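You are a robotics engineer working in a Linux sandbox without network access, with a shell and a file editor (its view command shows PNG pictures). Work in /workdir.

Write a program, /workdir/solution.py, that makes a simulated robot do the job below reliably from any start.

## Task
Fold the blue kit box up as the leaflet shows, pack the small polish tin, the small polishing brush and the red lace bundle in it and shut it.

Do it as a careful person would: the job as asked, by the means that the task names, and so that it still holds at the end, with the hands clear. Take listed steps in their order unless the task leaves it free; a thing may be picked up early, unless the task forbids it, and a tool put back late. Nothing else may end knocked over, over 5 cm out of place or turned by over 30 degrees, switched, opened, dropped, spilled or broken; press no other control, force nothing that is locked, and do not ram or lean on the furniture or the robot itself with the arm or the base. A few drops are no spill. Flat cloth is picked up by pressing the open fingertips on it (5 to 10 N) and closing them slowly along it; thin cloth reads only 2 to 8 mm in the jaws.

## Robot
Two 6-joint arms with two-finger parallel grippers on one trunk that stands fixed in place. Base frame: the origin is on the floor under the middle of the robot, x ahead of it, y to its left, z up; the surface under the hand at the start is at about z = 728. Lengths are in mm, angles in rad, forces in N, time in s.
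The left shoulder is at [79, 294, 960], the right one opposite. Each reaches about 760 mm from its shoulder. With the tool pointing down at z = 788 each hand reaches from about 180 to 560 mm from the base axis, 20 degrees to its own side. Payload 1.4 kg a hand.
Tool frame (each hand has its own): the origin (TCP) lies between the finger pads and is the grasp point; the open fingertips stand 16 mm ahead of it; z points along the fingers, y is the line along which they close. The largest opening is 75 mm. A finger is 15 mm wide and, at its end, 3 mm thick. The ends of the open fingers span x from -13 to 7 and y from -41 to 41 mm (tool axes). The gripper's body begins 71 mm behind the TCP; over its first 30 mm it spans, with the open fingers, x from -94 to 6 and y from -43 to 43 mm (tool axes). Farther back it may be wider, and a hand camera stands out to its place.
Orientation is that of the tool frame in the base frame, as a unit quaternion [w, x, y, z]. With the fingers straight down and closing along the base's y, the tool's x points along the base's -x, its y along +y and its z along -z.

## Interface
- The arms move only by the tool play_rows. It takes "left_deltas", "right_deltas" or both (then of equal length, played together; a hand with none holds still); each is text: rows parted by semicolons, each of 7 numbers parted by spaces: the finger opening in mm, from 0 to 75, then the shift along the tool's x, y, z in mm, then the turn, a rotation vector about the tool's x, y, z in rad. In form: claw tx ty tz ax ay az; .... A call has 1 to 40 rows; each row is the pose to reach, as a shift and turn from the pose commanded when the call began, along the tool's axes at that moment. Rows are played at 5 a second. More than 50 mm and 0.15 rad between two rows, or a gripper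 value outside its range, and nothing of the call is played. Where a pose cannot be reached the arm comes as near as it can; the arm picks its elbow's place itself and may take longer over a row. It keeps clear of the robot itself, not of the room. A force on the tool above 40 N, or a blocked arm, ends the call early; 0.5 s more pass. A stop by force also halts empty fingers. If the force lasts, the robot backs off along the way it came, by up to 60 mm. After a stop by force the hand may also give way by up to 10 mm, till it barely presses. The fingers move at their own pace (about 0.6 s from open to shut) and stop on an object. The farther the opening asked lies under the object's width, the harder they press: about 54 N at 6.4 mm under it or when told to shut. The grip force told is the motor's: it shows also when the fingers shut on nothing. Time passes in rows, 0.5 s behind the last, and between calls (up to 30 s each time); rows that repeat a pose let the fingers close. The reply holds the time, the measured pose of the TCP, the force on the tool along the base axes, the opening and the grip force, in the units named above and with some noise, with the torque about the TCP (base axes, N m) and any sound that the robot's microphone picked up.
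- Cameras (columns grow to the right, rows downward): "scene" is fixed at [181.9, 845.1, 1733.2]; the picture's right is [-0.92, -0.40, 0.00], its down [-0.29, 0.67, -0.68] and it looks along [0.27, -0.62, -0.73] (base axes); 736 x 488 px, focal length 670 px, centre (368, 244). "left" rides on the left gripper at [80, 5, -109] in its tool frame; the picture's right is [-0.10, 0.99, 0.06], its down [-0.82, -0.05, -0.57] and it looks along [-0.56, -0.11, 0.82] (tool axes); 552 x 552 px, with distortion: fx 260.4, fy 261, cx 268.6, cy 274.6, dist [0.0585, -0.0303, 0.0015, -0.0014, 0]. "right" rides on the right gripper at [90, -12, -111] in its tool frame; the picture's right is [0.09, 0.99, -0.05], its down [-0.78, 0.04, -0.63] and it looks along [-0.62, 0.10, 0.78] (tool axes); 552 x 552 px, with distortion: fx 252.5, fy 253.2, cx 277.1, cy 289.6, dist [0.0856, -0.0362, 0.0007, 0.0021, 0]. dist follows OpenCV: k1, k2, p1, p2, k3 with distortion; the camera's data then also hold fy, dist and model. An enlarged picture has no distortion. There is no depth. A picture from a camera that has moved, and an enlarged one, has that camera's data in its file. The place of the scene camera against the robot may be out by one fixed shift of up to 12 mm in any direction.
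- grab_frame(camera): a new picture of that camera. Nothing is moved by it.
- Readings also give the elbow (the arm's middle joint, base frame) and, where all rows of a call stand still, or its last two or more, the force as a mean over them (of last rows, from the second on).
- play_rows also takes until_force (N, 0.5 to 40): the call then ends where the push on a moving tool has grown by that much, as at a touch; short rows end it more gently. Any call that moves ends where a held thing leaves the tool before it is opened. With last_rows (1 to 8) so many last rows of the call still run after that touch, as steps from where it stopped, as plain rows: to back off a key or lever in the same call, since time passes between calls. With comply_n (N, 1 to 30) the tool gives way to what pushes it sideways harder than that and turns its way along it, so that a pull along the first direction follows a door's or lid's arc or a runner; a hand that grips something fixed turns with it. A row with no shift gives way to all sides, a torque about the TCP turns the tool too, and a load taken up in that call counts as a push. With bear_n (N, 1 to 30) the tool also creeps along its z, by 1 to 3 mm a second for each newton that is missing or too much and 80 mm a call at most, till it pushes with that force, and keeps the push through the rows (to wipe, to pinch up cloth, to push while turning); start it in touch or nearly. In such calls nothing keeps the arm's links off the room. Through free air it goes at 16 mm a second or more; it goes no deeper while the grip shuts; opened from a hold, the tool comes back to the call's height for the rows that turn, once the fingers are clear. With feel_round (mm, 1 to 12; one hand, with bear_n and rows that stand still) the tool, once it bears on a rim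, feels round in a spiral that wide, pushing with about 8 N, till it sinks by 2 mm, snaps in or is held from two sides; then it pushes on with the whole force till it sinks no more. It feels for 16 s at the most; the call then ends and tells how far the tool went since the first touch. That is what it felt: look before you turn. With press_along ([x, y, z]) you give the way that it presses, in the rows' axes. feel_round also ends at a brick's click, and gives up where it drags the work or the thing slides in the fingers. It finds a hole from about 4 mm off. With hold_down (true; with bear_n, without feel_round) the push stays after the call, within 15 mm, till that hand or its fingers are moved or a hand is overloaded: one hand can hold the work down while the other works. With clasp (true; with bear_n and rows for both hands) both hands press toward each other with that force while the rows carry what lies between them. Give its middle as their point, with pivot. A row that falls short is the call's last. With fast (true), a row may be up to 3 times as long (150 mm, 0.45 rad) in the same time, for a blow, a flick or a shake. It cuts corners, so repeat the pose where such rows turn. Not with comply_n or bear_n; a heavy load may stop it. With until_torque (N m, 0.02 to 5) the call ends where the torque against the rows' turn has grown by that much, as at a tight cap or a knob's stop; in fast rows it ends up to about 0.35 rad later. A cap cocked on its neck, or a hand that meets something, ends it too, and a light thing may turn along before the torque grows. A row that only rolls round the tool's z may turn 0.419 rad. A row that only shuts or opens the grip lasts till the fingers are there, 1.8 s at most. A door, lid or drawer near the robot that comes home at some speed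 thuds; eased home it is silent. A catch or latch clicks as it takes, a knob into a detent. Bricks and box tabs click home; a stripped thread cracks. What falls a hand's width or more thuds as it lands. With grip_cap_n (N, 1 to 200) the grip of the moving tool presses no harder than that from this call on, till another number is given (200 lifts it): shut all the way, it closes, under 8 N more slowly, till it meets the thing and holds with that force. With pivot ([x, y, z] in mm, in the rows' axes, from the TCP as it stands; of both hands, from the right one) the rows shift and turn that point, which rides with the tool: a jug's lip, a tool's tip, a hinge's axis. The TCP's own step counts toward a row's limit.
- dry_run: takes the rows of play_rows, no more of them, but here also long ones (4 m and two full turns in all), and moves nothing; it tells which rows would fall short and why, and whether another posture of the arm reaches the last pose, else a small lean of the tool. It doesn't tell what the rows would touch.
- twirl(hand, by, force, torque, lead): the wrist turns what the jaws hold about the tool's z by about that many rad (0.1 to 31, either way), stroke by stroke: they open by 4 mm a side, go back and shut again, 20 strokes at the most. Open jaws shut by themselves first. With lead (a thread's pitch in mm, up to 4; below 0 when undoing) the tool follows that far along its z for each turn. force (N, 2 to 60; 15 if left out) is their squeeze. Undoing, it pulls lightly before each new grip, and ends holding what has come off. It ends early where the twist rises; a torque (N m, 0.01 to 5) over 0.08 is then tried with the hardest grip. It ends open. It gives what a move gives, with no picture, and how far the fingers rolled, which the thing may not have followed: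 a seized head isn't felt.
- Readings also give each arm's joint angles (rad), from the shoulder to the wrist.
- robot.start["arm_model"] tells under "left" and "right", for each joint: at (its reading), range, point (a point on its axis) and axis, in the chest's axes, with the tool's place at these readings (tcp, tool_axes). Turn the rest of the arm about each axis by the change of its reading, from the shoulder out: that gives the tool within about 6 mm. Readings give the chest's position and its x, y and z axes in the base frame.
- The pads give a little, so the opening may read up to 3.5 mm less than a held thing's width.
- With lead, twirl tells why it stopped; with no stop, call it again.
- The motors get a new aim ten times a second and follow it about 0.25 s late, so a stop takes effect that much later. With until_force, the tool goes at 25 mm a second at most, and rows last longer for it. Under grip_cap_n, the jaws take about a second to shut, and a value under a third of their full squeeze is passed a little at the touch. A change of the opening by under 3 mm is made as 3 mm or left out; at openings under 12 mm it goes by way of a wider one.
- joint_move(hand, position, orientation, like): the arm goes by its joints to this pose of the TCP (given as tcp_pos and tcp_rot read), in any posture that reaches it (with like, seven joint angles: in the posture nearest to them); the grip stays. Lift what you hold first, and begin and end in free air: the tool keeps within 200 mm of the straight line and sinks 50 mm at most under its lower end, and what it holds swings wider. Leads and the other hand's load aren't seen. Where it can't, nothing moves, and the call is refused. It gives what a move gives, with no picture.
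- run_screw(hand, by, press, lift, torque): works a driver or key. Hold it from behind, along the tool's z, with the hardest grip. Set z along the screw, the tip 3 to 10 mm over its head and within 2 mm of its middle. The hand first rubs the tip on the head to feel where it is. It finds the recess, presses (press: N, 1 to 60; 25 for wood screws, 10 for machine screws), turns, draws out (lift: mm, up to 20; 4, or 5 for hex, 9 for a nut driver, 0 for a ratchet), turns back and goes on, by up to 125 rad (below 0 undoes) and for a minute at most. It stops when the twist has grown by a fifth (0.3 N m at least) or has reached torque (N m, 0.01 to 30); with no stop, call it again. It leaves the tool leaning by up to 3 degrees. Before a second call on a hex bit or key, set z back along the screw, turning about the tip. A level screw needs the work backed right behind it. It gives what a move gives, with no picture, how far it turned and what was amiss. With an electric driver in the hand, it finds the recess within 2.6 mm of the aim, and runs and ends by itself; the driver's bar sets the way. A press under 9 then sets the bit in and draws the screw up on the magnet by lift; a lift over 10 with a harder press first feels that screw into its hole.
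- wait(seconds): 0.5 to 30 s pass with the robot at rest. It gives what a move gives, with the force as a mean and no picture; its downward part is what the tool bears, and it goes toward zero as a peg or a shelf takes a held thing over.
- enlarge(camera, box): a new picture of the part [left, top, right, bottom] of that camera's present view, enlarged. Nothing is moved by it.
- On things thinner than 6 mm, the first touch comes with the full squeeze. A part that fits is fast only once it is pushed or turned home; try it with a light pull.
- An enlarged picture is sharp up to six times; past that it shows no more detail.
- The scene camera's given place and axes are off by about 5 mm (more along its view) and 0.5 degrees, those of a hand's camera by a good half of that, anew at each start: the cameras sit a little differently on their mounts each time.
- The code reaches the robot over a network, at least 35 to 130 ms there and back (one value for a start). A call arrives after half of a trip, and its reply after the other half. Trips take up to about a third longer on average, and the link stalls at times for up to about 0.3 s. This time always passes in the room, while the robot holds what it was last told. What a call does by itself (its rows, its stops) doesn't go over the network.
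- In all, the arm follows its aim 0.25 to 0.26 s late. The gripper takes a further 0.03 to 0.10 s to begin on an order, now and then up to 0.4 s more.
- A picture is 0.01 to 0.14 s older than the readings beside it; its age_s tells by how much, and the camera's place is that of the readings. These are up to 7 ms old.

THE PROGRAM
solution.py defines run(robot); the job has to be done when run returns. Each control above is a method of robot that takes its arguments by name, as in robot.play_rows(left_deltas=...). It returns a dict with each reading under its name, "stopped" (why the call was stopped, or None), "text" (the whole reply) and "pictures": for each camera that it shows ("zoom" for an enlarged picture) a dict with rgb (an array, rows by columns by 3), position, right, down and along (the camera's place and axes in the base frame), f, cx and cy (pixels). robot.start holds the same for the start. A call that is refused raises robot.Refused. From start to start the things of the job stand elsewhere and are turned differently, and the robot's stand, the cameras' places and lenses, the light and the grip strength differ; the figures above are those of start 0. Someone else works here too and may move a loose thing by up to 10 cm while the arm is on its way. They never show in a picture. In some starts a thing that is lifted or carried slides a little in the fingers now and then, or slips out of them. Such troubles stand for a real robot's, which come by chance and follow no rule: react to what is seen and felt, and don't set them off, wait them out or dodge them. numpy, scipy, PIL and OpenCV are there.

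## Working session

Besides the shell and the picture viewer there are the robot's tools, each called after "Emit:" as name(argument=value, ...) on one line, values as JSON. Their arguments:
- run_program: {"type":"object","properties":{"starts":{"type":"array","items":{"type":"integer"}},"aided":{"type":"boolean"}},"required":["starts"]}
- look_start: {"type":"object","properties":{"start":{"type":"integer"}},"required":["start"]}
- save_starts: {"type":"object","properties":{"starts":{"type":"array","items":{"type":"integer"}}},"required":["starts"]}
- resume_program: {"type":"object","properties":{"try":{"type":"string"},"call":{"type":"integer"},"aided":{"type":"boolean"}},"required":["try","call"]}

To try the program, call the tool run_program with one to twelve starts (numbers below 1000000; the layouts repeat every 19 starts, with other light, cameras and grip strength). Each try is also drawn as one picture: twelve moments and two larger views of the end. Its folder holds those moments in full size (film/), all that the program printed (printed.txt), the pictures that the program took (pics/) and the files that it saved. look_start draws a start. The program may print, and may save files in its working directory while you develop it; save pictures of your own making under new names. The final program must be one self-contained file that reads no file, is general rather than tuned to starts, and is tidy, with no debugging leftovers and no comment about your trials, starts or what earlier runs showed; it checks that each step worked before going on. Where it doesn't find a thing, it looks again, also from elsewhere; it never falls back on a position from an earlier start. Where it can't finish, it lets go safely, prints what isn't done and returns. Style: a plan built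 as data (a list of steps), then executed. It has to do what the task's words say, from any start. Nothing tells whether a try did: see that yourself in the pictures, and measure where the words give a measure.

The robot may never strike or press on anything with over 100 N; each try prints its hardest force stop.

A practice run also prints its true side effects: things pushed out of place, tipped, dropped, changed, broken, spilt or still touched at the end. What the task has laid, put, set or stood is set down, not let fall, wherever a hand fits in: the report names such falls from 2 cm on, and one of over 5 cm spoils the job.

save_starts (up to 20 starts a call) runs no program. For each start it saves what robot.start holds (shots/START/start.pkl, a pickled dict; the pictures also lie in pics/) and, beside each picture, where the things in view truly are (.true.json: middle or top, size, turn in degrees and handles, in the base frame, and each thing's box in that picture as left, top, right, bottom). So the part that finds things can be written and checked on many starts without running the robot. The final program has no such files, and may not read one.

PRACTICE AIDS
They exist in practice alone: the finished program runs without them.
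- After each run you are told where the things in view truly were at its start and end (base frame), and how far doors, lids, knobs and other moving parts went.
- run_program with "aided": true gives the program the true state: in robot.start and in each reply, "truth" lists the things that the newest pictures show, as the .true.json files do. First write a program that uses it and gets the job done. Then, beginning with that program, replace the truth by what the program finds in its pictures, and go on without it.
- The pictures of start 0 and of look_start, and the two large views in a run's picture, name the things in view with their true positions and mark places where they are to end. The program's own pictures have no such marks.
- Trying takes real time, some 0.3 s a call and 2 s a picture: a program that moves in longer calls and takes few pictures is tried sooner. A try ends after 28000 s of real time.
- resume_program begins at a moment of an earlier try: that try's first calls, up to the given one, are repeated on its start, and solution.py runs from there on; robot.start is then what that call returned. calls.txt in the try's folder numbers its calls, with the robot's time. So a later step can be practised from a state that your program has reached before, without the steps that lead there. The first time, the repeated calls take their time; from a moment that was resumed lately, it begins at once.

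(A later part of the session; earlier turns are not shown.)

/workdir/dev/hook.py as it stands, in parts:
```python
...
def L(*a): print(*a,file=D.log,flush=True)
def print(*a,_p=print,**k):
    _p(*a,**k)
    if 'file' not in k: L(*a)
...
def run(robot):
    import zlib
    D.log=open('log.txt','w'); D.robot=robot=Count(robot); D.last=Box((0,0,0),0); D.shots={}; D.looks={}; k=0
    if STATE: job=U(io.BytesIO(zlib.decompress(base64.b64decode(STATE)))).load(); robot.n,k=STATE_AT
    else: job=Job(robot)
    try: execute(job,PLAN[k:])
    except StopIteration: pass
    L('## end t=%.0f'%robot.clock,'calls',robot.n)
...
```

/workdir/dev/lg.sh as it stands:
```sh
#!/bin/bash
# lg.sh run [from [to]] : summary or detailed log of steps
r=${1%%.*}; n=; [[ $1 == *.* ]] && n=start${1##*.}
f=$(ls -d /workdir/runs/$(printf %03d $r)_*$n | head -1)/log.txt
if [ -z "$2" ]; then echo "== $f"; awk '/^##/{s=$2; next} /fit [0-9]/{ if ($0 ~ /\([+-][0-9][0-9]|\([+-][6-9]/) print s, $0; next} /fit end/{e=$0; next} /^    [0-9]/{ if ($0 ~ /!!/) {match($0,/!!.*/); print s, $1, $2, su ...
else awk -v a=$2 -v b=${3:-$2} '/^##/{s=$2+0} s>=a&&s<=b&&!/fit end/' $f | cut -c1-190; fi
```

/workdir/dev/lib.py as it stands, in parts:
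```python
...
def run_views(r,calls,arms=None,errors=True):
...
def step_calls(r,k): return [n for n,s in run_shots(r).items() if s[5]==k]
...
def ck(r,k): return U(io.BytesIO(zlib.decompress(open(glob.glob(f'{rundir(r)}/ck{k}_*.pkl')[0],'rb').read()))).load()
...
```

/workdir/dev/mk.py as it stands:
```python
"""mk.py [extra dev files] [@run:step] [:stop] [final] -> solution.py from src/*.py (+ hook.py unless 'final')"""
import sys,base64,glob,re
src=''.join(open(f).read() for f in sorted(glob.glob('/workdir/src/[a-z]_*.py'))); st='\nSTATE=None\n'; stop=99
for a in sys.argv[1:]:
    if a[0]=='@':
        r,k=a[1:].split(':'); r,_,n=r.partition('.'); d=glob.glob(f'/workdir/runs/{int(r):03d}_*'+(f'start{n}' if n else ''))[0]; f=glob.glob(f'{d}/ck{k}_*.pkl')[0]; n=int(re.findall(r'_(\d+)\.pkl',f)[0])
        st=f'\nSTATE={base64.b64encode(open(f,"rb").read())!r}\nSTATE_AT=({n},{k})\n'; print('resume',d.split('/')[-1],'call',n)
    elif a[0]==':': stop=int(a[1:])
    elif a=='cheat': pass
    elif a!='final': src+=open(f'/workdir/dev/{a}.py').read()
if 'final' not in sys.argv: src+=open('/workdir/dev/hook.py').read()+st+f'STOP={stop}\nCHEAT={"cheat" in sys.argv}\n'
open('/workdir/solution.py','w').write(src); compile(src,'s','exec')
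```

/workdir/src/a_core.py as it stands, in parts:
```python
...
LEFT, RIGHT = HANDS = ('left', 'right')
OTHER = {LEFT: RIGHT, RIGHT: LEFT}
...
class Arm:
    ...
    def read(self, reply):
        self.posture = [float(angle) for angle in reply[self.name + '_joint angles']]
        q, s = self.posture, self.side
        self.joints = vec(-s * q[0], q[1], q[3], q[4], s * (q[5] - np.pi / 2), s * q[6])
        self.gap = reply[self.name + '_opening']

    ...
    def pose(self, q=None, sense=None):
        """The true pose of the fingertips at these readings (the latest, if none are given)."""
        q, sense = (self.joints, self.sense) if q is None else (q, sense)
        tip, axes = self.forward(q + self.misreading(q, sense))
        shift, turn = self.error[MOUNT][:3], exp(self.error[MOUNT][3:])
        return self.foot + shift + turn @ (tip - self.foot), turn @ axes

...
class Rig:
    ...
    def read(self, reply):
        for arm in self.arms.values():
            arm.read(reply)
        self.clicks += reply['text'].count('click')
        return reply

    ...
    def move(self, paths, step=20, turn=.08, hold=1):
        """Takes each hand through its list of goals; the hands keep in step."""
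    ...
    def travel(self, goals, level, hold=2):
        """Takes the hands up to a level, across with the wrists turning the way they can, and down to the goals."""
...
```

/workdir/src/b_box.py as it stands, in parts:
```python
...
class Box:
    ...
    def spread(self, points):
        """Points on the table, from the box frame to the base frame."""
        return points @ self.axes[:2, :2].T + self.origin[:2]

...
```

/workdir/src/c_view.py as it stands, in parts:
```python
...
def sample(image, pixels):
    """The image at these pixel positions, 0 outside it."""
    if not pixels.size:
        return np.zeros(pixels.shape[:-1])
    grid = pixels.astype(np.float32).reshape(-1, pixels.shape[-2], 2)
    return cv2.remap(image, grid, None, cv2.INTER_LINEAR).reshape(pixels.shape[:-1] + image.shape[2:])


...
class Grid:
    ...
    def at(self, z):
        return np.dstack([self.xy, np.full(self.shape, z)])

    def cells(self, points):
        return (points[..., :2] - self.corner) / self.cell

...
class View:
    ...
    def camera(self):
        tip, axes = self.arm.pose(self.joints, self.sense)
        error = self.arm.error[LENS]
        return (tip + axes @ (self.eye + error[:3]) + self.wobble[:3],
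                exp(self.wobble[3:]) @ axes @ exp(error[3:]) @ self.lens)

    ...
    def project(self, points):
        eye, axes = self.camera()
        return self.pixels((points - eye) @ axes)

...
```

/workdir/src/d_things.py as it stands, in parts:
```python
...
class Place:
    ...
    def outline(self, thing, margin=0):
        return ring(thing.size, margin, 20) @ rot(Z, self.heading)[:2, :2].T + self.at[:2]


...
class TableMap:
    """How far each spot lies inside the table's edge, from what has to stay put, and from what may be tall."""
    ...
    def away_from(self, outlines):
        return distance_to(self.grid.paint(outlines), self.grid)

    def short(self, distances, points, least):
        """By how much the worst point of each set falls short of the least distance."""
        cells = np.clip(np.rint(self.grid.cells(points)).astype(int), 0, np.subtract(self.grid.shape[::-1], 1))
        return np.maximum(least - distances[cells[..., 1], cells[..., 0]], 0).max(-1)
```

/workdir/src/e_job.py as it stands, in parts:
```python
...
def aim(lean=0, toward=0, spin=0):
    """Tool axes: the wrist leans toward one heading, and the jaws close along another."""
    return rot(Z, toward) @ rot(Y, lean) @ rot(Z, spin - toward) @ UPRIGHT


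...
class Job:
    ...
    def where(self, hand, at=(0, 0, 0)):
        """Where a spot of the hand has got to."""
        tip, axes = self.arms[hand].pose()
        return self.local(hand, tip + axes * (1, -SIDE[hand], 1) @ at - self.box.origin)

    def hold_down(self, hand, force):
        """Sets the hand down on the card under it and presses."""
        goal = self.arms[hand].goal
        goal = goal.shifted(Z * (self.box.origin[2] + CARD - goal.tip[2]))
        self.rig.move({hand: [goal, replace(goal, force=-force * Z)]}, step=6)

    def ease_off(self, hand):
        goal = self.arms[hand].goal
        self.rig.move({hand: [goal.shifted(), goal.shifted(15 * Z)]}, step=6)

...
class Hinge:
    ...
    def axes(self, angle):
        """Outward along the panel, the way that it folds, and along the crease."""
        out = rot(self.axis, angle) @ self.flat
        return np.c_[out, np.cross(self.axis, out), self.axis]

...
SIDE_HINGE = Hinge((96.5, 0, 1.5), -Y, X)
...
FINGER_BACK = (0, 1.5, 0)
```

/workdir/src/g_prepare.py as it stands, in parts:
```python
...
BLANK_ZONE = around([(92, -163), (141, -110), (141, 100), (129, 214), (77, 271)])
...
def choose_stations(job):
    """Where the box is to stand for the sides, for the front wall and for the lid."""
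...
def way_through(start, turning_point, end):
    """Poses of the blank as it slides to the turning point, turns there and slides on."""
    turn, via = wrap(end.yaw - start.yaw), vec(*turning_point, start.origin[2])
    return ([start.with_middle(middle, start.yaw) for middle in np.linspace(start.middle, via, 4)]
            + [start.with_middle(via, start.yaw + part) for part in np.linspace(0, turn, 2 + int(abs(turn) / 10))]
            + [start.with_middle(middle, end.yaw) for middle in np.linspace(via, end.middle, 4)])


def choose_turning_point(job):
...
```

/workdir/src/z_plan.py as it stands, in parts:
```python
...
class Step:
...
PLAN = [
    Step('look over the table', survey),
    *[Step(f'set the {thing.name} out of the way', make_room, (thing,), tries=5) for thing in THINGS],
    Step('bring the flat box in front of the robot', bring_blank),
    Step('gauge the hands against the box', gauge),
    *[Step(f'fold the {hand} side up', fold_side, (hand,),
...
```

```bash
cd /workdir; dev/lg.sh 63.4 | tail -n 32 | cut -c1-170; dev/lg.sh 63.4 23 24 | grep -v travel | head -75 | cut -c1-150
```

```text
24 600 lower_lid !!lJ6+0.06
24 601 lower_lid !!lJ6+0.06
24 602 shut_lid !!lJ6+0.06
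24 603 shut_lid !!lJ6+0.06
24 604 shut_lid !!lJ6+0.06
24 605 shut_lid !!lJ6+0.06
24 606 shut_lid !!lJ4+0.46
24 607 shut_lid !!lJ3+0.15
24 608 shut_lid !!lJ3+0.15
24 609 shut_lid !!lJ3+0.15
24 610 shut_lid !!lJ3+0.15
24 611 shut_lid !!lJ3+0.15
24 612 shut_lid !!lJ3+0.15
24 613 shut_lid !!lJ3+0.15
24 614 shut_lid !!lJ3+0.15
24 615 shut_lid !!lJ3+0.15
24 616 shut_lid !!lJ3+0.15
24 617 shut_lid !!lJ3+0.15
24 618 shut_lid !!lJ3+0.15
24 619 shut_lid !!lJ3+0.15
24 620 shut_lid !!lJ3+0.15
24 621 shut_lid !!lJ3+0.15
24 622 shut_lid !!lJ3+0.15
24 623 shut_lid !!lJ3+0.15
24 624 shut_lid !!lJ3+0.15
24 625 shut_lid !!lJ3+0.15
24 626 shut_lid !!lJ3+0.15
24 629 shut_lid !!lJ3+0.15
24 630 travel !!lJ3+0.15
24 shut the lid: the box is not seen clearly
24 Not done: shut the lid
  fit end [ 460. -109.  728.] -75.5 err [-40.8  43.4  -0.4] -52.7 fw=89(-18) wt=92(-8) iw=87(+33) bw=39(+75) l=49(+18) f=55(+28) rs=90(+3) rfe=90(-10) rbe=134(-82) rw=102
## 23 pack the lace bundle t=1021 cpu 90
  find lace bundle 1 (array([ 266., -240.]), 34) ([278.0, -240.0, 737.0], 34.0) [-12.   0.]
    457 move_thin  r(250,-127,4 lag -1,3,1 g54.4)
    458 move_thin  r(251,-126,4 lag -1,2,1 g26.4)
    461 set_down  r(53,3,10 lag 2,1,-2 g26.4) bw=34
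    462 set_down  r(54,1,8 lag 1,2,0 g36.0)
    463 set_down  r(54,4,67 lag 1,0,1 g36.0) l=6
  fit 469 [395.  12. 728.] -88.9 err [-6.9 -2.7 -0.3] -0.9 fw=89 wt=87 iw=92(+4) bw=34 l=6 f=63 rs=90(+3) rfe=90 rbe=90 rw=99(+4) ls=89 lfe=90(-4) lbe
  find lace bundle 4 (array([401.1, -47.7]), 8) ([404.0, -41.0, 740.0], 1.0) [-2.9 -6.7]
## 24 shut the lid t=1051 cpu 92
    471 lower_lid  l(77,-66,42 lag 2,2,0 g28.0)
    472 lower_lid  l(77,-65,42 lag 2,2,0 g8.8) iw=93 box393,12,-88.9
    473 lower_lid  r(46,207,86 lag 0,0,-5 g40.0) l(79,-65,39 lag 0,2,2 F 0,0,-8 g8.8)
    474 lower_lid  r(-4,105,151 lag 1,5,4 F 0,-1,0 g40.0) bw=73 l=10
    475 lower_lid  r(-13,55,159 lag 1,5,1 F 0,-2,0 g40.0) bw=87
    476 lower_lid  r(-12,24,153 lag 0,2,0 F 0,-2,-1 g40.0) l(79,-64,40 lag 0,1,1 F 0,2,-8 g8.8) bw=91 l=22 lbe=90
    477 lower_lid  r(-12,23,153 lag 1,4,0 F 0,-2,-1 g40.0) l(79,-64,40 lag 0,1,1 F 0,2,-8 g8.8)
    478 lower_lid  r(-9,5,140 lag -2,-1,2 F 0,-1,-1 g40.0) l(79,-64,40 lag 0,1,1 F 0,1,-8 g8.8) l=34
    479 lower_lid  r(-9,4,141 lag -1,0,1 F 0,-1,-1 g40.0) l(79,-64,40 lag 0,1,1 F 0,1,-8 g8.8)
    480 lower_lid  r(-9,-12,127 lag -1,-1,1 F 0,-1,-2 g40.0) l(79,-65,39 lag 0,2,2 F 0,1,-8 g8.8) l=46
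    481 lower_lid  r(-9,-14,127 lag -1,-1,1 F 0,-1,-2 g40.0) l(79,-65,40 lag 0,1,2 F 0,1,-8 g8.8)
    482 lower_lid  r(-8,-28,112 lag 0,0,1 F 0,-1,-2 g40.0) l(79,-64,40 lag 0,1,1 F 0,1,-8 g8.8) l=58
    483 lower_lid  r(-8,-27,112 lag 0,0,0 F 0,-1,-2 g40.0) l(79,-64,40 lag 0,1,1 F 0,1,-8 g8.8)
    484 lower_lid  r(-8,-33,102 lag 1,-3,-3 F 0,0,-2 g40.0) l(78,-66,40 lag 1,2,2 F 0,0,-8 g8.8) l=62
    485 lower_lid  r(-8,-33,101 lag 2,-4,-2 F 0,0,-2 g40.0) l(78,-65,40 lag 1,2,2 F 0,0,-8 g8.8)
    486 shut_lid  r(-6,-39,95 lag 2,-1,-6 F 0,0,-2 g40.0) l(78,-65,40 lag 1,2,2 F 0,0,-8 g8.8) l=67
    487 shut_lid  r(-6,-45,91 lag 4,4,-6 F 0,0,-3 g40.0) l(78,-65,40 lag 1,2,2 F 0,0,-8 g8.8) f=70
    488 shut_lid  r(-6,-44,91 lag 4,4,-6 F 0,0,-4 g40.0) l(78,-66,40 lag 1,2,2 F 0,0,-8 g8.8)
    489 shut_lid  l(77,-67,42 lag 2,3,0 g19.6) l=69 box394,10,-90.6
    490 shut_lid  l(1,82,20 lag 1,2,0 g69.6) l=72
    491 shut_lid  l(5,79,12 lag -3,0,0 F 0,0,-8 g69.6)
    492 shut_lid  r(4,-39,80 lag -8,5,6 F 0,2,-2 g40.0) l(5,79,12 lag -3,0,0 F 0,-2,-8 g69.6) l=73 f=73 box399,8,-90.0
    493 shut_lid  r(5,-39,79 lag -9,4,7 F -1,3,-3 g40.0) l(4,78,12 lag -2,1,0 F -1,-3,-8 g69.6) f=75
    494 shut_lid  r(8,-36,76 lag -11,5,8 F -1,5,-4 g40.4) l(4,76,12 lag -2,3,0 F -1,-5,-8 g69.6) f=78 box400,7,-88.9
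    495 shut_lid  r(8,-36,76 lag -12,4,9 F -1,6,-6 g40.4) l(4,76,12 lag -2,3,0 F -1,-6,-8 g69.6)
    496 shut_lid  r(8,-36,77 lag -13,5,7 F -1,9,-6 g40.4) l(4,75,12 lag -2,4,0 F -1,-9,-8 g69.6)
    497 shut_lid  r(9,-35,77 lag -14,3,6 F -1,11,-6 g40.8) l(4,74,12 lag -2,5,0 F -1,-11,-8 g69.6)
    498 shut_lid  r(8,-35,77 lag -13,2,2 F -1,12,-6 g40.8) l(4,73,11 lag -2,6,1 F -1,-12,-8 g69.6)
    499 shut_lid  r(7,-36,76 lag -13,2,2 F -1,12,-6 g40.8) l(4,73,11 lag -2,6,1 F -1,-12,-8 g69.6) f=80
    500 shut_lid  r(2,-38,73 lag -8,3,0 F -1,12,-6 g40.8) l(4,73,11 lag -2,6,1 F -1,-12,-8 g69.6)
    501 shut_lid  r(2,-39,73 lag -8,3,0 F -1,12,-6 g40.8) l(4,73,11 lag -2,6,1 F -1,-12,-8 g69.6)
    502 shut_lid  r(1,-40,71 lag -7,3,-3 F -1,12,-6 g40.8) l(4,73,11 lag -2,6,1 F -1,-12,-8 g69.6)
    503 shut_lid  r(1,-39,71 lag -7,3,-3 F -1,12,-6 g40.8) l(4,73,11 lag -2,6,1 F -1,-12,-8 g69.6)
    504 shut_lid  r(-3,-36,81 lag -2,-2,4 F 0,0,-2 g40.8) l(4,79,12 lag -2,0,0 F 0,0,-8 g69.6) l=76 f=63
    505 shut_lid  r(-6,-36,69 lag 0,-5,-1 F 0,0,-2 g40.8) l(4,79,12 lag -2,0,0 F 0,0,-8 g69.6) l=83 f=51
    506 shut_lid  r(-6,-36,70 lag 1,-4,-2 F 0,0,-2 g40.8) l(5,80,12 lag -3,-1,0 F 0,0,-8 g69.6)
    507 shut_lid  r(-9,-32,67 lag 3,-8,-6 F 0,0,-2 g40.8) l(5,80,12 lag -3,-1,0 F 0,0,-8 g69.6) f=45
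    508 shut_lid  r(-9,-32,67 lag 3,-8,-5 F 0,0,-2 g40.8) l(5,80,12 lag -3,-1,0 F 0,0,-8 g69.6)
    509 shut_lid  r(-10,-31,65 lag 4,-8,-8 F 0,0,-2 g40.8) l(5,80,12 lag -3,-1,0 F 0,0,-8 g69.6) l=84 f=42 lw=99
    510 shut_lid  r(-11,-30,65 lag 5,-9,-8 F 0,0,-2 g40.8) l(5,80,12 lag -3,-1,0 F 0,0,-8 g69.6)
    512 ease_off  r(-8,-32,78 lag 2,-7,-6 g40.8) l=77 f=50
    513 shut_lid  l(26,95,101 lag 2,-1,1 g69.6)
  fit 519 [410.   6. 728.] -90.0 err [-7.7 -3.8 -0.3] -0.5 fw=89 wt=86 iw=93(+3) bw=52(+52) l=50(+26) f=50(+39) rs=90(+5) rfe=90 rbe=89(+3) rw=99(+4) 
shut the lid: the back wall stands at 104 degrees
    520 let_go  l(142,-32,115 lag 0,0,0 g0.0) r(127,-27,115 lag 0,0,0 g0.0)
    521 let_go  l(142,-32,115 lag 0,0,0 g0.0) r(127,-27,115 lag 0,0,0 g0.0)
    522 let_go  l(140,-30,152 lag 1,-1,-2 g0.0) r(128,-27,151 lag 0,0,0 g0.0)
    526 lower_lid  l(78,-65,41 lag 1,1,0 g28.0)
    527 lower_lid  l(77,-64,41 lag 2,1,1 g8.8) box408,6,-89.4
    528 lower_lid  r(-7,-60,84 lag -1,1,1 g40.0) l(79,-63,39 lag 0,0,2 F 0,0,-8 g8.8)
    529 lower_lid  r(-3,108,153 lag 0,3,2 F 0,-1,0 g40.0) bw=25 l=28
    530 lower_lid  r(-15,51,159 lag 3,10,2 F 0,-2,0 g40.0) bw=28 l=35 f=57
    531 lower_lid  r(-12,15,149 lag 0,11,4 F 0,-2,-1 g40.0) l(79,-63,39 lag 0,0,2 F 0,2,-8 g8.8) l=38
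    532 lower_lid  r(-11,17,149 lag 0,10,5 F 0,-1,0 g40.0) l(79,-63,39 lag 0,0,2 F 0,1,-8 g8.8)
    533 lower_lid  r(-8,2,136 lag -3,2,5 F 0,0,-1 g40.0) l(79,-63,39 lag 0,0,2 F 0,0,-8 g8.8)
    534 lower_lid  r(-9,2,137 lag -2,2,4 F 0,0,-1 g40.0) l(79,-63,39 lag 0,0,2 F 0,0,-8 g8.8)
    535 lower_lid  r(-10,-15,125 lag -1,2,2 F 0,0,-1 g40.0) l(79,-63,39 lag 0,0,2 F 0,0,-8 g8.8)
    536 lower_lid  r(-10,-15,126 lag 0,1,2 F 0,0,0 g40.0) l(79,-63,39 lag 0,0,2 F 0,0,-8 g8.8)
    537 lower_lid  r(-8,-30,111 lag 0,3,2 F 0,0,0 g40.0) l(79,-63,39 lag 0,0,2 F 0,0,-8 g8.8) bw=36
    538 lower_lid  r(-8,-30,110 lag -1,2,2 F 0,0,0 g40.0) l(79,-63,39 lag 0,0,2 F 0,0,-8 g8.8)
    539 lower_lid  r(-7,-38,99 lag 0,1,0 F 0,0,0 g40.0) l(79,-63,39 lag 0,0,2 F 0,0,-8 g8.8)
    540 lower_lid  r(-7,-38,99 lag 0,1,0 F 0,0,0 g40.0) l(79,-63,39 lag 0,0,2 F 0,0,-8 g8.8)
    541 shut_lid  r(4,-49,79 lag -8,7,11 F 0,0,-2 g40.0) l(79,-63,39 lag 0,0,2 F 0,0,-8 g8.8)
    542 shut_lid  r(2,-48,79 lag -4,4,7 F 0,0,-2 g40.0) l(79,-64,39 lag 0,1,2 F 0,0,-8 g8.8)
    543 shut_lid  r(0,-46,82 lag -2,2,3 F 0,0,-1 g40.0) l(79,-64,39 lag 0,1,2 F 0,0,-8 g8.8)
```

```bash
cd /workdir; for r in 63.2 62.5; do dev/lg.sh $r 23 24 | grep -v travel | tail -n 52 | grep -v "lower_lid.*l(7" | sed 's/ g[0-9.]*)/)/g; s/shut_lid//; s/^ *//' | cut -c1-130; done
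```

```text
570 move_thin  r(331,-81,3 lag 1,2,2)
571 move_thin  r(331,-80,3 lag 1,1,2)
574 set_down  r(-63,4,11 lag 3,1,-3)
575 set_down  r(-63,4,11 lag 3,1,-3)
576 set_down  r(-61,3,67 lag 1,2,2)
fit 582 [394.  13. 734.] -90.0 err [-6.   0.3  1.2] -0.5 fw=89 wt=89(-5) iw=90(+5) bw=41 f=64 rs=89 rfe=90(-4) rbe=90 rw=93(+4) ls
find lace bundle 4 (array([391. ,  76.3]), 0) ([395.0, 77.0, 746.0], 0.0) [-4.  -0.7]
## 24 shut the lid t=1287 cpu 92
587 lower_lid  r(7,113,149 lag -10,-2,7 F 0,-1,0) bw=76 l=4
588 lower_lid  r(-13,57,159 lag 1,4,2 F 0,-2,0) bw=90 l=6
599   r(-3,-39,90 lag -1,-3,-1 F 0,0,-2) l(78,-65,42 lag 1,2,-1 F 0,0,-8)
600   r(-2,-44,84 lag 0,2,1 F 0,0,-2) l(78,-65,42 lag 1,2,-1 F 0,0,-8) l=70
601   r(-2,-44,85 lag 0,2,1 F 0,0,-2) l(77,-66,42 lag 2,3,-1 F 0,0,-8)
602   l(76,-67,44 lag 3,4,-2) l=72 box393,11,-91.7
603   l(1,83,21 lag 1,1,-1) bw=88
604   l(6,76,10 lag -4,3,2 F 0,0,-8)
605   r(3,-37,79 lag -6,3,7 F 0,2,-2) l(6,76,10 lag -3,3,2 F 0,-2,-8) f=75 box395,11,-90.0
606   r(2,-37,79 lag -5,3,7 F -1,2,-2) l(5,76,10 lag -3,3,2 F -1,-2,-8)
607   r(3,-31,78 lag -6,2,6 F -1,4,-2) l(5,74,10 lag -3,5,2 F -1,-4,-8) f=96
608   r(3,-30,79 lag -6,-1,5 F -1,4,-2) l(5,74,10 lag -3,5,2 F -1,-4,-8)
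609   r(3,-26,81 lag -7,-3,3 F -1,6,-2) l(4,73,10 lag -2,6,2 F -1,-6,-8) f=109
610   r(3,-27,80 lag -7,-3,4 F -1,6,-3) l(4,73,10 lag -2,6,2 F -1,-6,-8)
611   r(3,-30,71 lag -7,-1,7 F -1,6,-3) l(5,73,10 lag -3,6,2 F -1,-6,-8) l=77
612   r(3,-29,71 lag -7,-1,7 F -1,5,-2) l(4,73,10 lag -2,6,2 F -1,-5,-8)
613   r(2,-32,69 lag -6,-1,4 F -1,5,-2) l(5,74,10 lag -3,5,2 F -1,-5,-8) l=78 f=106
614   r(2,-31,67 lag -7,-1,6 F -1,5,-2) l(4,73,10 lag -2,6,2 F -1,-5,-8)
615   r(2,-32,61 lag -6,-1,7 F -1,5,-2) l(4,73,10 lag -2,6,2 F -1,-5,-8) l=82
616   r(1,-32,62 lag -6,-2,6 F -1,4,-1) l(5,74,10 lag -3,5,2 F -1,-4,-8)
617   r(-2,-31,72 lag -2,0,5 F 0,0,-2) l(6,77,10 lag -4,2,2 F 0,0,-8) f=93
618   r(-5,-30,66 lag -1,-3,2 F 0,0,-2) l(6,77,10 lag -4,2,2 F 0,0,-8) l=87 f=91
619   r(-5,-31,66 lag -1,-2,2 F 0,0,-1) l(6,77,10 lag -4,2,2 F 0,0,-8)
620   r(-5,-30,63 lag 0,-2,-2 F 0,0,-1) l(6,77,10 lag -4,2,2 F 0,0,-8) l=89
621   r(-5,-32,62 lag 0,-1,0 F 0,0,-1) l(6,77,10 lag -4,2,2 F 0,0,-8) f=89
622   r(-4,-33,56 lag -1,0,1 F 0,0,-1) l(6,77,10 lag -4,2,2 F 0,0,-8) l=94 f=86
623   r(-4,-32,56 lag -1,-1,1 F 0,0,-1) l(6,77,10 lag -3,2,2 F 0,0,-8)
625 ease_off  r(-6,-29,74 lag 1,-4,-2)
626   l(24,96,99 lag 3,-2,3)
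fit 632 [395.  10. 734.] -90.0 err [-6.2 -0.1  1.2] 0.2 fw=89 wt=88(-3) iw=91(+4) bw=87 l=94 f=86 rs=89 rfe=90(-4) rbe=90 rw=93(+5
The box is folded, packed and shut.
438 move_thin  r(266,-73,3 lag 0,3,2)
439 move_thin  r(266,-73,3 lag 0,3,2)
442 set_down  r(58,3,10 lag 2,1,-2)
443 set_down  r(58,3,10 lag 2,1,-2)
444 set_down  r(58,4,69 lag 2,0,-1)
fit 450 [400.  22. 728.] -88.3 err [-5.4 -5.7  1.7] -1.1 fw=89 wt=82 iw=97(-3) bw=42 f=64 rs=90 rfe=90(-4) rbe=90 rw=93 ls=89 lfe=
find lace bundle 4 (array([398.6, -42.7]), 2) ([404.0, -37.0, 740.0], 2.0) [-5.4 -5.7]
## 24 shut the lid t=1037 cpu 99
455 lower_lid  r(3,110,152 lag -6,0,4 F 0,-1,0) bw=76 l=5
456 lower_lid  r(-12,55,161 lag 0,6,-1 F 0,-2,0) bw=90 l=8 lbe=90
467   r(-5,-41,92 lag 0,-1,-2 F 0,0,-2) l(79,-66,39 lag 0,3,2 F 0,0,-8) l=67
468   r(-2,-46,85 lag 0,4,1 F 0,0,-3) l(79,-66,39 lag 0,3,2 F 0,0,-8) l=72
469   r(-2,-46,85 lag 0,3,1 F 0,0,-3) l(79,-67,39 lag 0,4,2 F 0,0,-8)
470   l(77,-68,41 lag 2,5,1) box397,21,-89.4
471   l(3,82,20 lag -1,2,0) bw=88 box398,21,-90.6
472   l(6,77,11 lag -3,2,1 F 0,0,-8)
473   r(4,-39,80 lag -7,5,6 F 0,2,-2) l(5,76,11 lag -3,3,1 F 0,-2,-8) l=74 f=74 box400,19,-88.9
474   r(4,-38,79 lag -7,4,6 F -1,3,-3) l(4,76,11 lag -2,3,1 F -1,-3,-8)
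475   r(7,-31,76 lag -10,1,8 F -1,5,-3) l(5,74,11 lag -3,5,1 F -1,-5,-8) f=95 box401,18,-87.7
476   r(7,-32,76 lag -11,-1,9 F -1,5,-4) l(5,73,11 lag -2,6,1 F -1,-5,-8)
477   r(6,-30,75 lag -10,-1,8 F -1,7,-4) l(5,73,11 lag -3,6,1 F -1,-7,-8) l=76 f=104
478   r(7,-30,74 lag -11,-1,9 F -1,7,-4) l(5,73,11 lag -3,6,1 F -1,-7,-8)
479   r(6,-32,65 lag -10,0,13 F -1,7,-4) l(5,73,11 lag -3,6,1 F -1,-7,-8) l=80
480   r(6,-32,66 lag -10,0,13 F -1,6,-2) l(5,73,11 lag -3,6,1 F -1,-6,-8)
481   r(5,-32,66 lag -10,-1,7 F 0,5,-1) l(5,74,11 lag -3,5,1 F 0,-5,-8)
482   r(5,-32,66 lag -10,0,7 F -1,5,-1) l(5,73,10 lag -3,6,2 F -1,-5,-8)
483   r(5,-32,61 lag -10,-2,7 F -1,6,-2) l(5,73,11 lag -3,6,1 F -1,-6,-8) l=83
484   r(5,-32,61 lag -10,-2,7 F -1,6,-2) l(5,73,11 lag -3,6,1 F -1,-6,-8)
485   r(1,-31,72 lag -1,1,4 F 0,0,-2) l(5,77,11 lag -3,2,1 F 0,0,-8) f=92
486   r(-4,-36,65 lag -1,2,3 F 0,0,-2) l(5,77,11 lag -3,2,1 F 0,0,-8) l=88 f=90
487   r(-4,-37,65 lag -2,3,3 F 0,0,-2) l(5,77,11 lag -3,2,1 F 0,0,-8)
488   r(-4,-36,59 lag -2,2,2 F 0,0,-2) l(5,77,10 lag -3,2,2 F 0,0,-8) l=92 f=87
489   r(-4,-36,59 lag -2,2,3 F 0,0,-1) l(5,77,10 lag -3,2,2 F 0,0,-8)
490   r(-6,-33,58 lag 0,-1,-1 F 0,0,-1) l(5,77,11 lag -3,2,1 F 0,0,-8)
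491   r(-6,-32,58 lag 0,-2,-1 F 0,0,-1) l(5,77,11 lag -3,2,1 F 0,0,-8)
493 ease_off  r(-7,-30,75 lag 1,-4,-3)
494   l(26,94,100 lag 1,0,2)
fit 500 [401.  18. 728.] -88.0 err [-5.5 -5.4  1.7] -0.4 fw=89 wt=82(+3) iw=97(-3) bw=87 l=93 f=87 rs=90 rfe=90(-4) rbe=89 rw=93 l
The box is folded, packed and shut.
```

```bash
cd /workdir; f(){ sed 's/ g[0-9.]*)/)/g; s/^ *//' | cut -c1-125; }; dev/lg.sh 63.2 7 7 | grep -v travel | head -16 | f; echo; dev/lg.sh 63.2 7 7 | grep -v travel | tail -n 29 | f; dev/lg.sh 63.2 3 3 | f
```

```text
## 7 fold the left side up t=430 cpu 30
211 hold_down  r(41,-12,-5 lag -8,12,8 F 0,0,-28)
212 pry_side  l(149,1,0 lag -1,-1,0 F 0,0,-3)
213 pry_side  l(139,1,1 lag 1,-1,-1 F -10,0,-4)
214 pry_side  l(62,13,17 lag 67,-13,12 F -11,0,-3)
215 pry_side  l(65,11,18 lag 65,-11,11 F -11,0,-3)
216 pry_side  l(65,11,18 lag 65,-11,11 F -11,0,-3)
217 pry_side  l(65,11,18 lag 65,-11,11 F -11,0,-3)
218 pry_side  l(149,2,14 lag 2,-2,4)
219 fold_side  l(143,1,15 lag -4,-1,3)
220 fold_side  l(129,3,13 lag -9,-3,0 F -1,0,0)
221 fold_side  l(107,1,35 lag 12,-1,-17 F -1,0,5)
222 fold_side  l(107,1,40 lag 9,-1,-13 F -1,0,3)
223 fold_side  l(105,1,42 lag 3,-1,-5 F 0,0,1)
224 fold_side  l(98,1,45 lag 1,-1,-2 F 0,0,0)
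225 fold_side  l(87,-3,43 lag 1,3,2 F 0,0,0)

296 pry_side  l(149,1,0 lag -1,-1,0 F 0,0,-3)
297 pry_side  l(139,0,0 lag 0,0,0 F -10,0,-4)
298 pry_side  l(128,1,29 lag 2,-1,0 F -11,0,-3) ls=40
299 pry_side  l(128,0,29 lag 2,0,0 F -11,0,-3)
300 pry_side  l(128,1,29 lag 2,-1,-1 F -11,0,-3)
301 pry_side  l(127,0,29 lag 3,0,-1 F -11,0,-3)
302 pry_side  l(148,2,15 lag 3,-2,2) ls=17
303 fold_side  l(141,1,15 lag -2,-1,3)
304 fold_side  l(119,1,13 lag 1,-1,0 F -1,0,0)
305 fold_side  l(114,-1,25 lag 4,1,-7 F -1,0,5) ls=31
306 fold_side  l(111,0,31 lag 4,0,-3 F -2,0,3) ls=39
307 fold_side  l(108,-1,34 lag 0,1,2 F -2,0,2) ls=44
308 fold_side  l(103,-1,37 lag -4,1,5 F -3,0,2) ls=53
309 fold_side  l(91,-1,43 lag -3,1,2 F -4,0,1) ls=79
310 fold_side  l(129,0,21 lag 1,0,-3) ls=38
311 fold_side  l(124,0,26 lag 0,0,-2 F -1,0,1) ls=48
312 fold_side  l(112,0,32 lag -1,0,1 F -2,0,0) ls=65
313 fold_side  l(102,0,35 lag -3,0,2 F -3,0,0) ls=82
314 fold_side  l(88,1,34 lag -1,-1,1 F -3,0,-2) ls=106
315 fold_side  l(76,0,28 lag 1,0,1 F -3,0,-3) ls=128
316 fold_side  l(71,0,25 lag 1,0,0 F -6,0,-7) ls=138 lfe=-5 lbe=-5
317 fold_side  l(69,0,23 lag -1,0,-2 F -5,0,-8) ls=142 lfe=-16 lbe=-16
318 fold_side  l(69,0,22 lag -1,0,-1 F -5,0,-8) lfe=-18 lbe=-18
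319 fold_side  l(68,0,22 lag 0,0,-1 F -5,0,-9) ls=144 lfe=-22 lbe=-22
320 fold_side  l(68,0,22 lag 0,0,-1 F -5,0,-9) lfe=-23 lbe=-23
321 fold_side  l(68,1,22 lag -1,-1,-1 F -5,0,-9)
323 fold_side  l(114,2,34 lag 1,-2,0) ls=86 lfe=-12 lbe=-12
324 ease_off  r(36,1,17 lag -3,-1,1)
fit 330 [406.  15. 734.] -92.3 err [-6.7 -0.8  0.9] -0.3 rs=85 rfe=-9 rbe=-9 ls=86 lfe=-12 lbe=-12
## 3 set the polish tin out of the way t=57 cpu 14
27 travel  r(-203,156,76 lag 0,-1,-4) l(411,-260,194 lag -3,0,0)
find polish tin 1 (array([607., -15.]), 0) ([619.0, -14.0, 744.0], 15.0) [-12.  -1.]
29 move_thin  r(-203,155,12 lag 2,-1,-4)
30 move_thin  r(-203,155,12 lag 3,-2,-5)
set the polish tin out of the way: the polish tin is not between the fingers
31 let_go  l(413,-260,194 lag -2,0,0) r(-211,162,25 lag 7,-6,-13)
32 let_go  l(413,-260,194 lag -2,0,0) r(-211,162,25 lag 7,-6,-13)
33 let_go  l(412,-261,231 lag -1,1,-2) r(-187,146,80 lag -1,-1,4)
36 travel  r(-199,153,73 lag -2,0,-1) l(407,-258,192 lag 1,-2,3)
find polish tin 1 (array([627., -29.]), 6) ([641.0, -28.0, 744.0], 18.0) [-14.  -1.]
38 move_thin  r(-185,167,-3 lag -10,10,10) !!rJ3+0.17
39 move_thin  r(-170,178,-10 lag -25,-1,17) !!rJ3+0.17
set the polish tin out of the way: the polish tin is not between the fingers
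40 let_go  l(407,-257,190 lag 1,-1,2) r(-169,181,-8 lag -2,-3,-2) !!rJ3+0.17
41 let_go  l(407,-257,190 lag 1,-1,2) r(-169,181,-8 lag -2,-3,-2) !!rJ3+0.06
42 let_go  l(406,-258,228 lag 1,0,-1) r(-157,171,85 lag 0,-2,0)
45 travel  r(-195,176,74 lag -1,0,-2) l(407,-258,193 lag 1,-1,1)
find polish tin 1 (array([647., -37.]), 4) ([657.0, -38.0, 744.0], 34.0) [-10.   1.]
47 move_thin  r(-191,187,-4 lag -4,10,11) !!rJ3+0.17
48 move_thin  r(-188,181,-6 lag -7,17,13) !!rJ3+0.17
49 travel  r(172,200,11 lag -5,4,6)
50 set_down  r(172,201,2 lag -6,3,4)
51 set_down  r(171,200,1 lag -5,3,4)
52 set_down  r(170,204,61 lag -4,-1,5)
```

```bash
cd /workdir; f(){ sed 's/ g[0-9.]*)/)/g; s/^ *//' | cut -c1-125; }; grep stations runs/063*/log.txt | cut -c1-150; dev/lg.sh 63.0 4 4 | grep -E "box[0-9]" | head -14 | f; echo; dev/lg.sh 63.0 4 4 | tail -n 16 | f; dev/lg.sh 63.3 4 4 | head -22 | f
```

```text
runs/063_start0/log.txt:  stations [array([404.,  10.]), array([406.,  10.]), array([388.,  10.])] [494.3  48.4]
runs/063_start16/log.txt:  stations [array([360.,  14.]), array([406.,  14.]), array([360.,  14.])] [389.7  47.2]
runs/063_start18/log.txt:  stations [array([404.,  10.]), array([406.,  10.]), array([388.,  10.])] [389.9  53.4]
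runs/063_start2/log.txt:  stations [array([404.,  10.]), array([406.,  10.]), array([388.,  10.])] [450.7 -77.1]
runs/063_start3/log.txt:  stations [array([336., -30.]), array([406., -30.]), array([336., -30.])] [291.1 -17.7]
runs/063_start4/log.txt:  stations [array([388.,  10.]), array([406.,  10.]), array([388.,  10.])] [425.8  -4.6]
39 stroke  l(-10,-53,4 lag -2,-3,-4 F -1,-5,-10) box457,18,-56.8
47 stroke  l(62,232,4 lag -23,-1,-4 F -1,0,-2) box468,33,-76.7
48 stroke  l(52,236,4 lag -28,-5,-4 F -1,0,-2) box468,34,-77.9 !!lJ3+0.15
52 ease_off  r(1,53,17 lag -1,1,1) box466,35,-79.0
57 stroke  l(-30,-68,5 lag -2,-2,-5 F -2,-5,-10) box416,0,-77.9
65 stroke  l(117,197,3 lag -18,9,-3 F -1,1,-2) box421,4,-82.5
66 stroke  l(103,210,5 lag -17,2,-6 F -1,1,-2) box424,6,-85.4
89 stroke  l(127,180,4 lag -7,9,-1 F -1,1,-2) box424,7,-86.6
134 stroke  l(129,180,5 lag -5,6,-3 F -1,1,-2) box425,9,-87.1
225 ease_off  r(1,55,16 lag -1,-1,2) box425,11,-87.7
327 turn_blan  l(141,166,1 lag 0,3,-9 F 0,0,-2) box426,13,-87.7
435 stroke  l(127,181,4 lag -8,12,-3 F -1,1,-2) box426,15,-87.7 !!lJ3+0.15
513 turn_blan  l(141,166,1 lag -1,3,-9 F 0,0,-2) box426,17,-87.7
570 stroke  l(-15,-22,5 lag -1,1,-5 F -3,-4,-10) box412,6,-87.7

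569 travel  l(2,-4,11 lag -2,4,4) r(350,-141,201 lag -3,1,-2)
570 stroke  l(-15,-22,5 lag -1,1,-5 F -3,-4,-10) box412,6,-87.7
571 stroke  l(-17,-17,19 lag 0,-4,1)
572 travel  l(116,4,170 lag 1,-1,-1) r(163,-11,169 lag 0,0,0)
575 travel  l(144,165,10 lag -3,4,5) r(2,54,12 lag -2,0,3)
576 hold_down  r(4,53,-2 lag -4,1,5 F 0,0,-8)
577 turn_blan  l(143,166,1 lag -3,3,-9 F 0,0,-2)
578 stroke  l(128,184,5 lag -4,2,-4 F -1,1,-2)
579 stroke  l(127,186,5 lag -8,3,-4 F -1,1,-2) !!lJ3+0.02
580 stroke  l(122,191,28 lag 1,-5,-7)
581 ease_off  r(0,55,15 lag 0,-1,3)
bring the flat box in front of the robot: the flat box does not follow the hands
582 let_go  l(121,193,31 lag 2,-2,-3) r(0,55,15 lag 1,0,0)
583 let_go  l(121,193,32 lag 2,-2,-3) r(0,55,15 lag 1,0,0)
584 let_go  l(126,186,85 lag -2,1,4) r(21,54,86 lag 0,-1,2)
Not done: bring the flat box in front of the robot; gauge the hands against the box; fold the right side up; fold the left si
## 4 bring the flat box in front of the robot t=55 cpu 14
27 travel  l(-27,66,169 lag 1,0,1) r(300,-1,170 lag -2,1,0)
30 travel  l(2,-2,10 lag -2,2,5) r(478,-71,205 lag -4,-2,-6) !!body-12
31 stroke  l(-162,32,0 lag 12,-9,0 F -5,1,-10) box327,28,-67.0 !!body-13
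32 stroke  l(-161,33,0 lag 24,-19,0 F -5,1,-10)
33 stroke  l(-161,32,0 lag 35,-27,0 F -5,1,-10)
34 stroke  l(-157,25,1 lag 42,-29,-1 F -5,1,-10) box321,29,-67.6
35 stroke  l(-153,27,20 lag 3,-4,0)
36 travel  l(-23,69,169 lag -2,-2,0) r(295,1,168 lag 2,0,2)
39 travel  r(0,-3,12 lag 0,3,3) l(295,96,199 lag -1,0,0)
>> right hand out of reach, approached as far as the arm can: row 13 (row 13: the arm would meet the robot's body; short by 1
40 stroke  r(20,-49,-2 lag 0,0,0) box291,2,-66.5 !!body-24
bring the flat box in front of the robot: a move was cut short (right hand out of reach, approached as far as the arm can: ro
41 let_go  l(294,96,200 lag 0,0,0) r(20,-50,-1 lag 0,1,-1)
42 let_go  l(294,96,200 lag 0,0,0) r(20,-51,-1 lag 0,1,-1) box290,0,-66.5
43 let_go  l(295,95,236 lag -1,1,-1) r(40,-81,72 lag -16,30,17) box287,-2,-66.5
46 travel  l(103,56,167 lag 2,0,3) r(156,-43,169 lag 0,-1,0)
49 travel  r(1,-3,14 lag -1,3,1) l(308,143,200 lag 0,1,-1)
>> right hand out of reach, approached as far as the arm can: row 10 (row 10: the arm would meet the robot's body; short by 8
50 stroke  r(1,-6,-1 lag 0,0,0) !!body-24
bring the flat box in front of the robot: a move was cut short (right hand out of reach, approached as far as the arm can: ro
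>> right hand out of reach, approached as far as the arm can: row 1 (row 1: the arm would meet the robot's body; short by 6.0
```

```bash
cd /workdir; cat > dev/t16.py <<'EOF'
"""t16.py run... : table map + plan picture from the survey of these runs -> pics/s.png"""
exec(open('/workdir/dev/lib.py').read())
ims=[]
for r in sys.argv[1:]:
    job=ck(r,1); arms,views=run_views(r,step_calls(r,0),job.arms,False); T=job.table=TableMap(views,job.box,job.places); choose_stations(job); choose_turning_point(job)
    P=T.grid.at(job.box.origin[2]+4); W=[sample(v.free,v.project(P))*((v.camera()[0][2]-P[...,2])/np.linalg.norm(v.camera()[0]-P,axis=-1))**12 for v in views]
    im=np.uint8(np.clip(sum(w[...,None]*sample(v.rgb,v.project(P)) for w,v in zip(W,views))/(sum(W)[...,None]+1e-12),0,255)); c=lambda p:np.rint(T.grid.cells(p)).astype(np.int32)
    im[(T.room>0)&(T.room<4)]=(255,0,0); im[(T.inland>0)&(T.inland<4)]=(0,255,0)
    way=way_through(job.box,job.turning_point,job.stations['sides'])
    needed=T.away_from([b.spread(BLANK_ZONE) for b in way]); im[(needed>0)&(needed<4)]=(255,255,0)
    cv2.polylines(im,[c(job.stations['sides'].spread(BLANK_ZONE))],True,(255,255,255))
    print(r,[s.origin[:2] for s in job.stations.values()],'via',job.turning_point,'short',T.short(T.room,np.concatenate([b.spread(BLANK_ZONE) for b in way]),15))
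    for t,p in job.places.items(): cv2.polylines(im,[c(p.outline(t))],True,(0,255,255))
    ims.append(im.transpose(1,0,2)[::-1,::-1].copy())
ims+=[ims[0]*0]*(len(ims)%2)
Image.fromarray(np.vstack([np.hstack(ims[i:i+2]) for i in range(0,len(ims),2)])).save('/workdir/pics/s.png')
EOF
cd dev; python3 t16.py 63.3 62.3 63.0 63.4
```

```text
63.3 [array([336., -26.]), array([406., -26.]), array([336., -26.])] via [291.1 -39.7] short 12.5
62.3 [array([336., -26.]), array([406., -26.]), array([336., -26.])] via [338.9 -27.8] short 17.5
63.0 [array([404.,  10.]), array([406.,  10.]), array([388.,  10.])] via [494.3  48.4] short 0.0
63.4 [array([388.,  10.]), array([406.,  10.]), array([388.,  10.])] via [425.8  -4.6] short 12.5
```

View /workdir/pics/s.png

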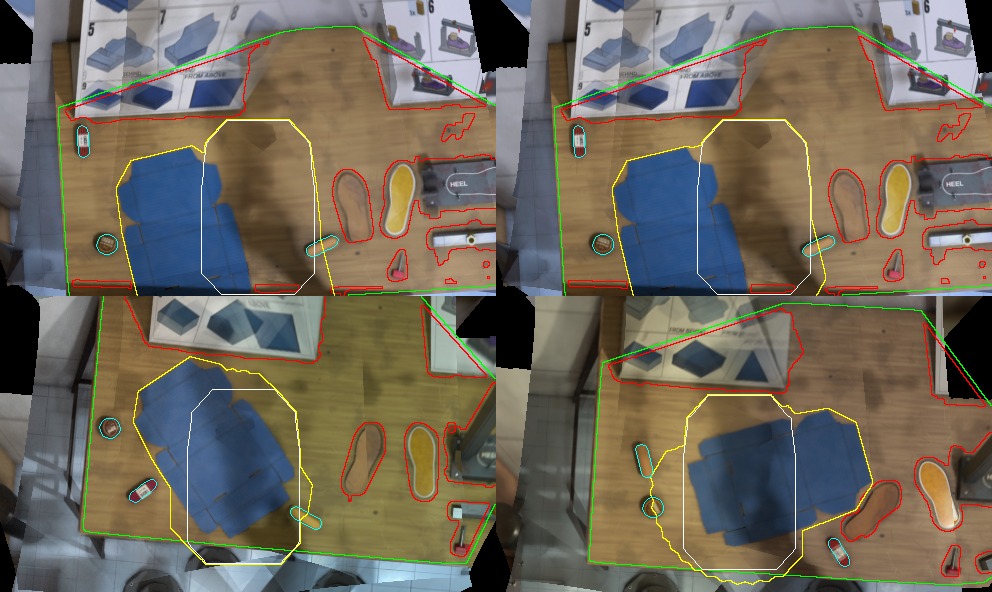

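```bash
cd /workdir; f(){ sed 's/ g[0-9.]*)/)/g; s/^ *//' | cut -c1-110; }; for r in 62.5 62.18 63.2 63.4 63.16 63.18; do echo == $r; dev/lg.sh $r 6 7 | grep -E "hold_down|fit|F -10,0,-4" -A1 | grep -E "hold_down|fit|F -1[01],0" | f; done; grep "fit end" runs/063_start2/log.txt | sed -n 6p | f
```

```text
== 62.5
126 hold_down  l(38,-7,-4 lag -8,7,7 F 0,0,-28)
128 pry_side  r(138,1,1 lag 1,-1,-1 F -10,0,-4)
129 pry_side  r(127,0,29 lag 3,0,0 F -11,0,-3) rs=39
fit 161 [411.  20. 728.] -87.1 err [-5.8 -4.9  1.4] -1.0 rs=85 rfe=-9 rbe=-9
163 hold_down  r(37,-12,-6 lag -7,12,9 F 0,0,-28)
165 pry_side  l(139,-2,-1 lag 0,2,1 F -10,0,-4)
166 pry_side  l(129,-2,27 lag 0,2,2 F -11,0,-3) ls=36
fit 198 [411.  19. 728.] -87.1 err [-6.  -5.1  1.5] -1.1 rs=85 rfe=-9 rbe=-9 ls=85 lfe=-9 lbe=-9
== 62.18
165 hold_down  l(37,-9,-5 lag -7,9,8 F 0,0,-28)
167 pry_side  r(139,-1,0 lag 1,1,0 F -10,0,-4)
168 pry_side  r(126,0,29 lag 3,0,-1 F -11,0,-3) rs=42
fit 200 [415.   1. 731.] -88.3 err [-8.8  5.3  1. ] 1.0 rs=85 rfe=-8 rbe=-7
202 hold_down  r(38,-8,-5 lag -8,8,8 F 0,0,-28)
204 pry_side  l(140,-1,0 lag 0,1,0 F -10,0,-4)
205 pry_side  l(128,0,28 lag 1,0,1 F -11,0,-3) ls=38
fit 237 [415.   1. 731.] -88.3 err [-9.   4.6  0.8] 0.8 rs=85 rfe=-7 rbe=-7 ls=87 lfe=-13 lbe=-13
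== 63.2
174 hold_down  l(39,-10,-4 lag -6,10,7 F 0,0,-28)
176 pry_side  r(138,0,0 lag 1,0,0 F -10,0,-4)
177 pry_side  r(61,14,22 lag 69,-14,7 F -11,0,-3) rs=3
fit 209 [405.  15. 734.] -92.3 err [-5.9 -0.   0.7] -0.2 rs=85 rfe=-9 rbe=-9
211 hold_down  r(41,-12,-5 lag -8,12,8 F 0,0,-28)
213 pry_side  l(139,1,1 lag 1,-1,-1 F -10,0,-4)
214 pry_side  l(62,13,17 lag 67,-13,12 F -11,0,-3)
fit 246 [406.  15. 734.] -92.3 err [-6.8 -0.2  0.8] -0.3 rs=85 rfe=-9 rbe=-9
253 hold_down  r(40,-10,-4 lag -7,10,7 F 0,0,-28)
255 pry_side  l(139,-1,0 lag 0,1,0 F -10,0,-4)
256 pry_side  l(63,11,17 lag 67,-11,11 F -11,0,-3)
fit 288 [406.  15. 734.] -92.3 err [-6.9 -0.2  0.8] -0.3 rs=85 rfe=-9 rbe=-9
295 hold_down  r(41,-10,-5 lag -8,10,8 F 0,0,-28)
297 pry_side  l(139,0,0 lag 0,0,0 F -10,0,-4)
298 pry_side  l(128,1,29 lag 2,-1,0 F -11,0,-3) ls=40
fit 330 [406.  15. 734.] -92.3 err [-6.7 -0.8  0.9] -0.3 rs=85 rfe=-9 rbe=-9 ls=86 lfe=-12 lbe=-12
== 63.4
120 hold_down  l(40,-7,-4 lag -7,7,7 F 0,0,-28)
122 pry_side  r(139,0,1 lag 0,0,-1 F -10,0,-4)
123 pry_side  r(130,0,26 lag 0,0,3 F -11,0,-3) rs=34
fit 155 [398.  12. 728.] -90.6 err [-8.  -1.9  1.1] -1.2 rs=87 rfe=-13 rbe=-13
157 hold_down  r(40,-14,-4 lag -7,14,7 F 0,0,-28)
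159 pry_side  l(140,-1,0 lag -1,1,0 F -10,0,-4)
160 pry_side  l(128,-1,29 lag 2,1,-1 F -11,0,-3) ls=41
fit 192 [398.  12. 728.] -90.6 err [-8.1 -2.9  1. ] -1.3 rs=87 rfe=-13 rbe=-13 ls=87 lfe=-13 lbe=-13
== 63.16
135 hold_down  l(43,-5,-2 lag -10,5,5 F 0,0,-28)
137 pry_side  r(139,0,0 lag 0,0,0 F -10,0,-4)
138 pry_side  r(128,0,29 lag 2,0,-1 F -11,0,-3) rs=41
fit 170 [358.  14. 730.] -86.0 err [ 7.4 -3.8  2.7] -1.1 rs=87 rfe=-13 rbe=-13
172 hold_down  r(41,-9,-4 lag -8,9,7 F 0,0,-28)
174 pry_side  l(139,-1,0 lag 0,1,0 F -10,0,-4)
175 pry_side  l(130,-3,26 lag 0,3,3 F -11,0,-3) ls=35
fit 207 [358.  14. 730.] -86.0 err [ 7.5 -4.2  2.6] -1.1 rs=87 rfe=-13 rbe=-13 ls=88 lfe=-16 lbe=-16
== 63.18
206 hold_down  l(40,-9,-4 lag -7,9,7 F 0,0,-28)
208 pry_side  r(139,0,0 lag 1,0,0 F -10,0,-4)
209 pry_side  r(129,0,27 lag 1,0,2 F -11,0,-3) rs=37
fit 241 [414.   2. 731.] -88.3 err [-7.9  5.1  1.2] 1.0 rs=84 rfe=-6 rbe=-6
243 hold_down  r(40,-10,-5 lag -7,10,8 F 0,0,-28)
245 pry_side  l(140,-1,0 lag 0,1,0 F -10,0,-4)
246 pry_side  l(127,0,30 lag 2,0,-1 F -11,0,-3) ls=42
fit 278 [414.   2. 731.] -88.3 err [-7.9  4.9  1. ] 0.9 wt=-0(+3) rs=84 rfe=-6 rbe=-6 ls=87 lfe=-13 lbe=-13
fit end [405.  15. 734.] -92.3 err [-6.8 -0.9  0.7] -0.2 
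```

```bash
cd /workdir; cat > dev/y1.py <<'EOF'

def pry_test(job,hand,N=10,da=7,ratio=.5,tilt0=0,top=42,slow=False):
    def on_edge(angle, inward, upward, out=45):
        return pose(SIDE_HINGE.at(angle, out - .35 * inward, -1.5), aim(tilt0-angle*ratio), 0,
                    SIDE_HINGE.axes(angle) @ (-inward, upward, 0), FINGER_BACK)
    helper = OTHER[hand]
    job.travel({helper: pose((46, 0, 20), aim(33, 0, 90), 20), hand: pose((150, 0, 25), aim())})
    job.hold_down(helper, 30)
    for k in range(3):
        job.move({hand: [pose((150, 0, 25), aim())]})
        job.move({hand: [on_edge(0, 0, 0, 52), on_edge(0, 0, -3, 50)]}, step=5)
        job.move({hand: [on_edge(0, 4, -3), on_edge(0, N, -4)]}, step=4, hold=2)
        path=[on_edge(angle, N, min(.24 * angle, 4.9)) for angle in np.arange(0, top+1, da)]
        if slow:
            for g in path: job.move({hand:[g]},step=30,turn=.14,hold=0)
        else: job.move({hand: path}, step=30, turn=.14, hold=0)
        ok=job.where(hand)[0]>115
        L('PRY',hand,N,da,ratio,tilt0,ok)
        job.move({hand: [on_edge(30, 7, 2.5), on_edge(18, 2, 0), on_edge(18, 0, 0, 55)]}, step=5)
        if ok: break
    job.ease_off(helper)
def tests(job):
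    pry_test(job,RIGHT,N=12.5); pry_test(job,LEFT,da=14)
PLAN[6]=Step('t',tests,tries=1)
EOF
python3 dev/mk.py y1 @63.2:6 :7
```

```text
resume 063_start2 call 172
```

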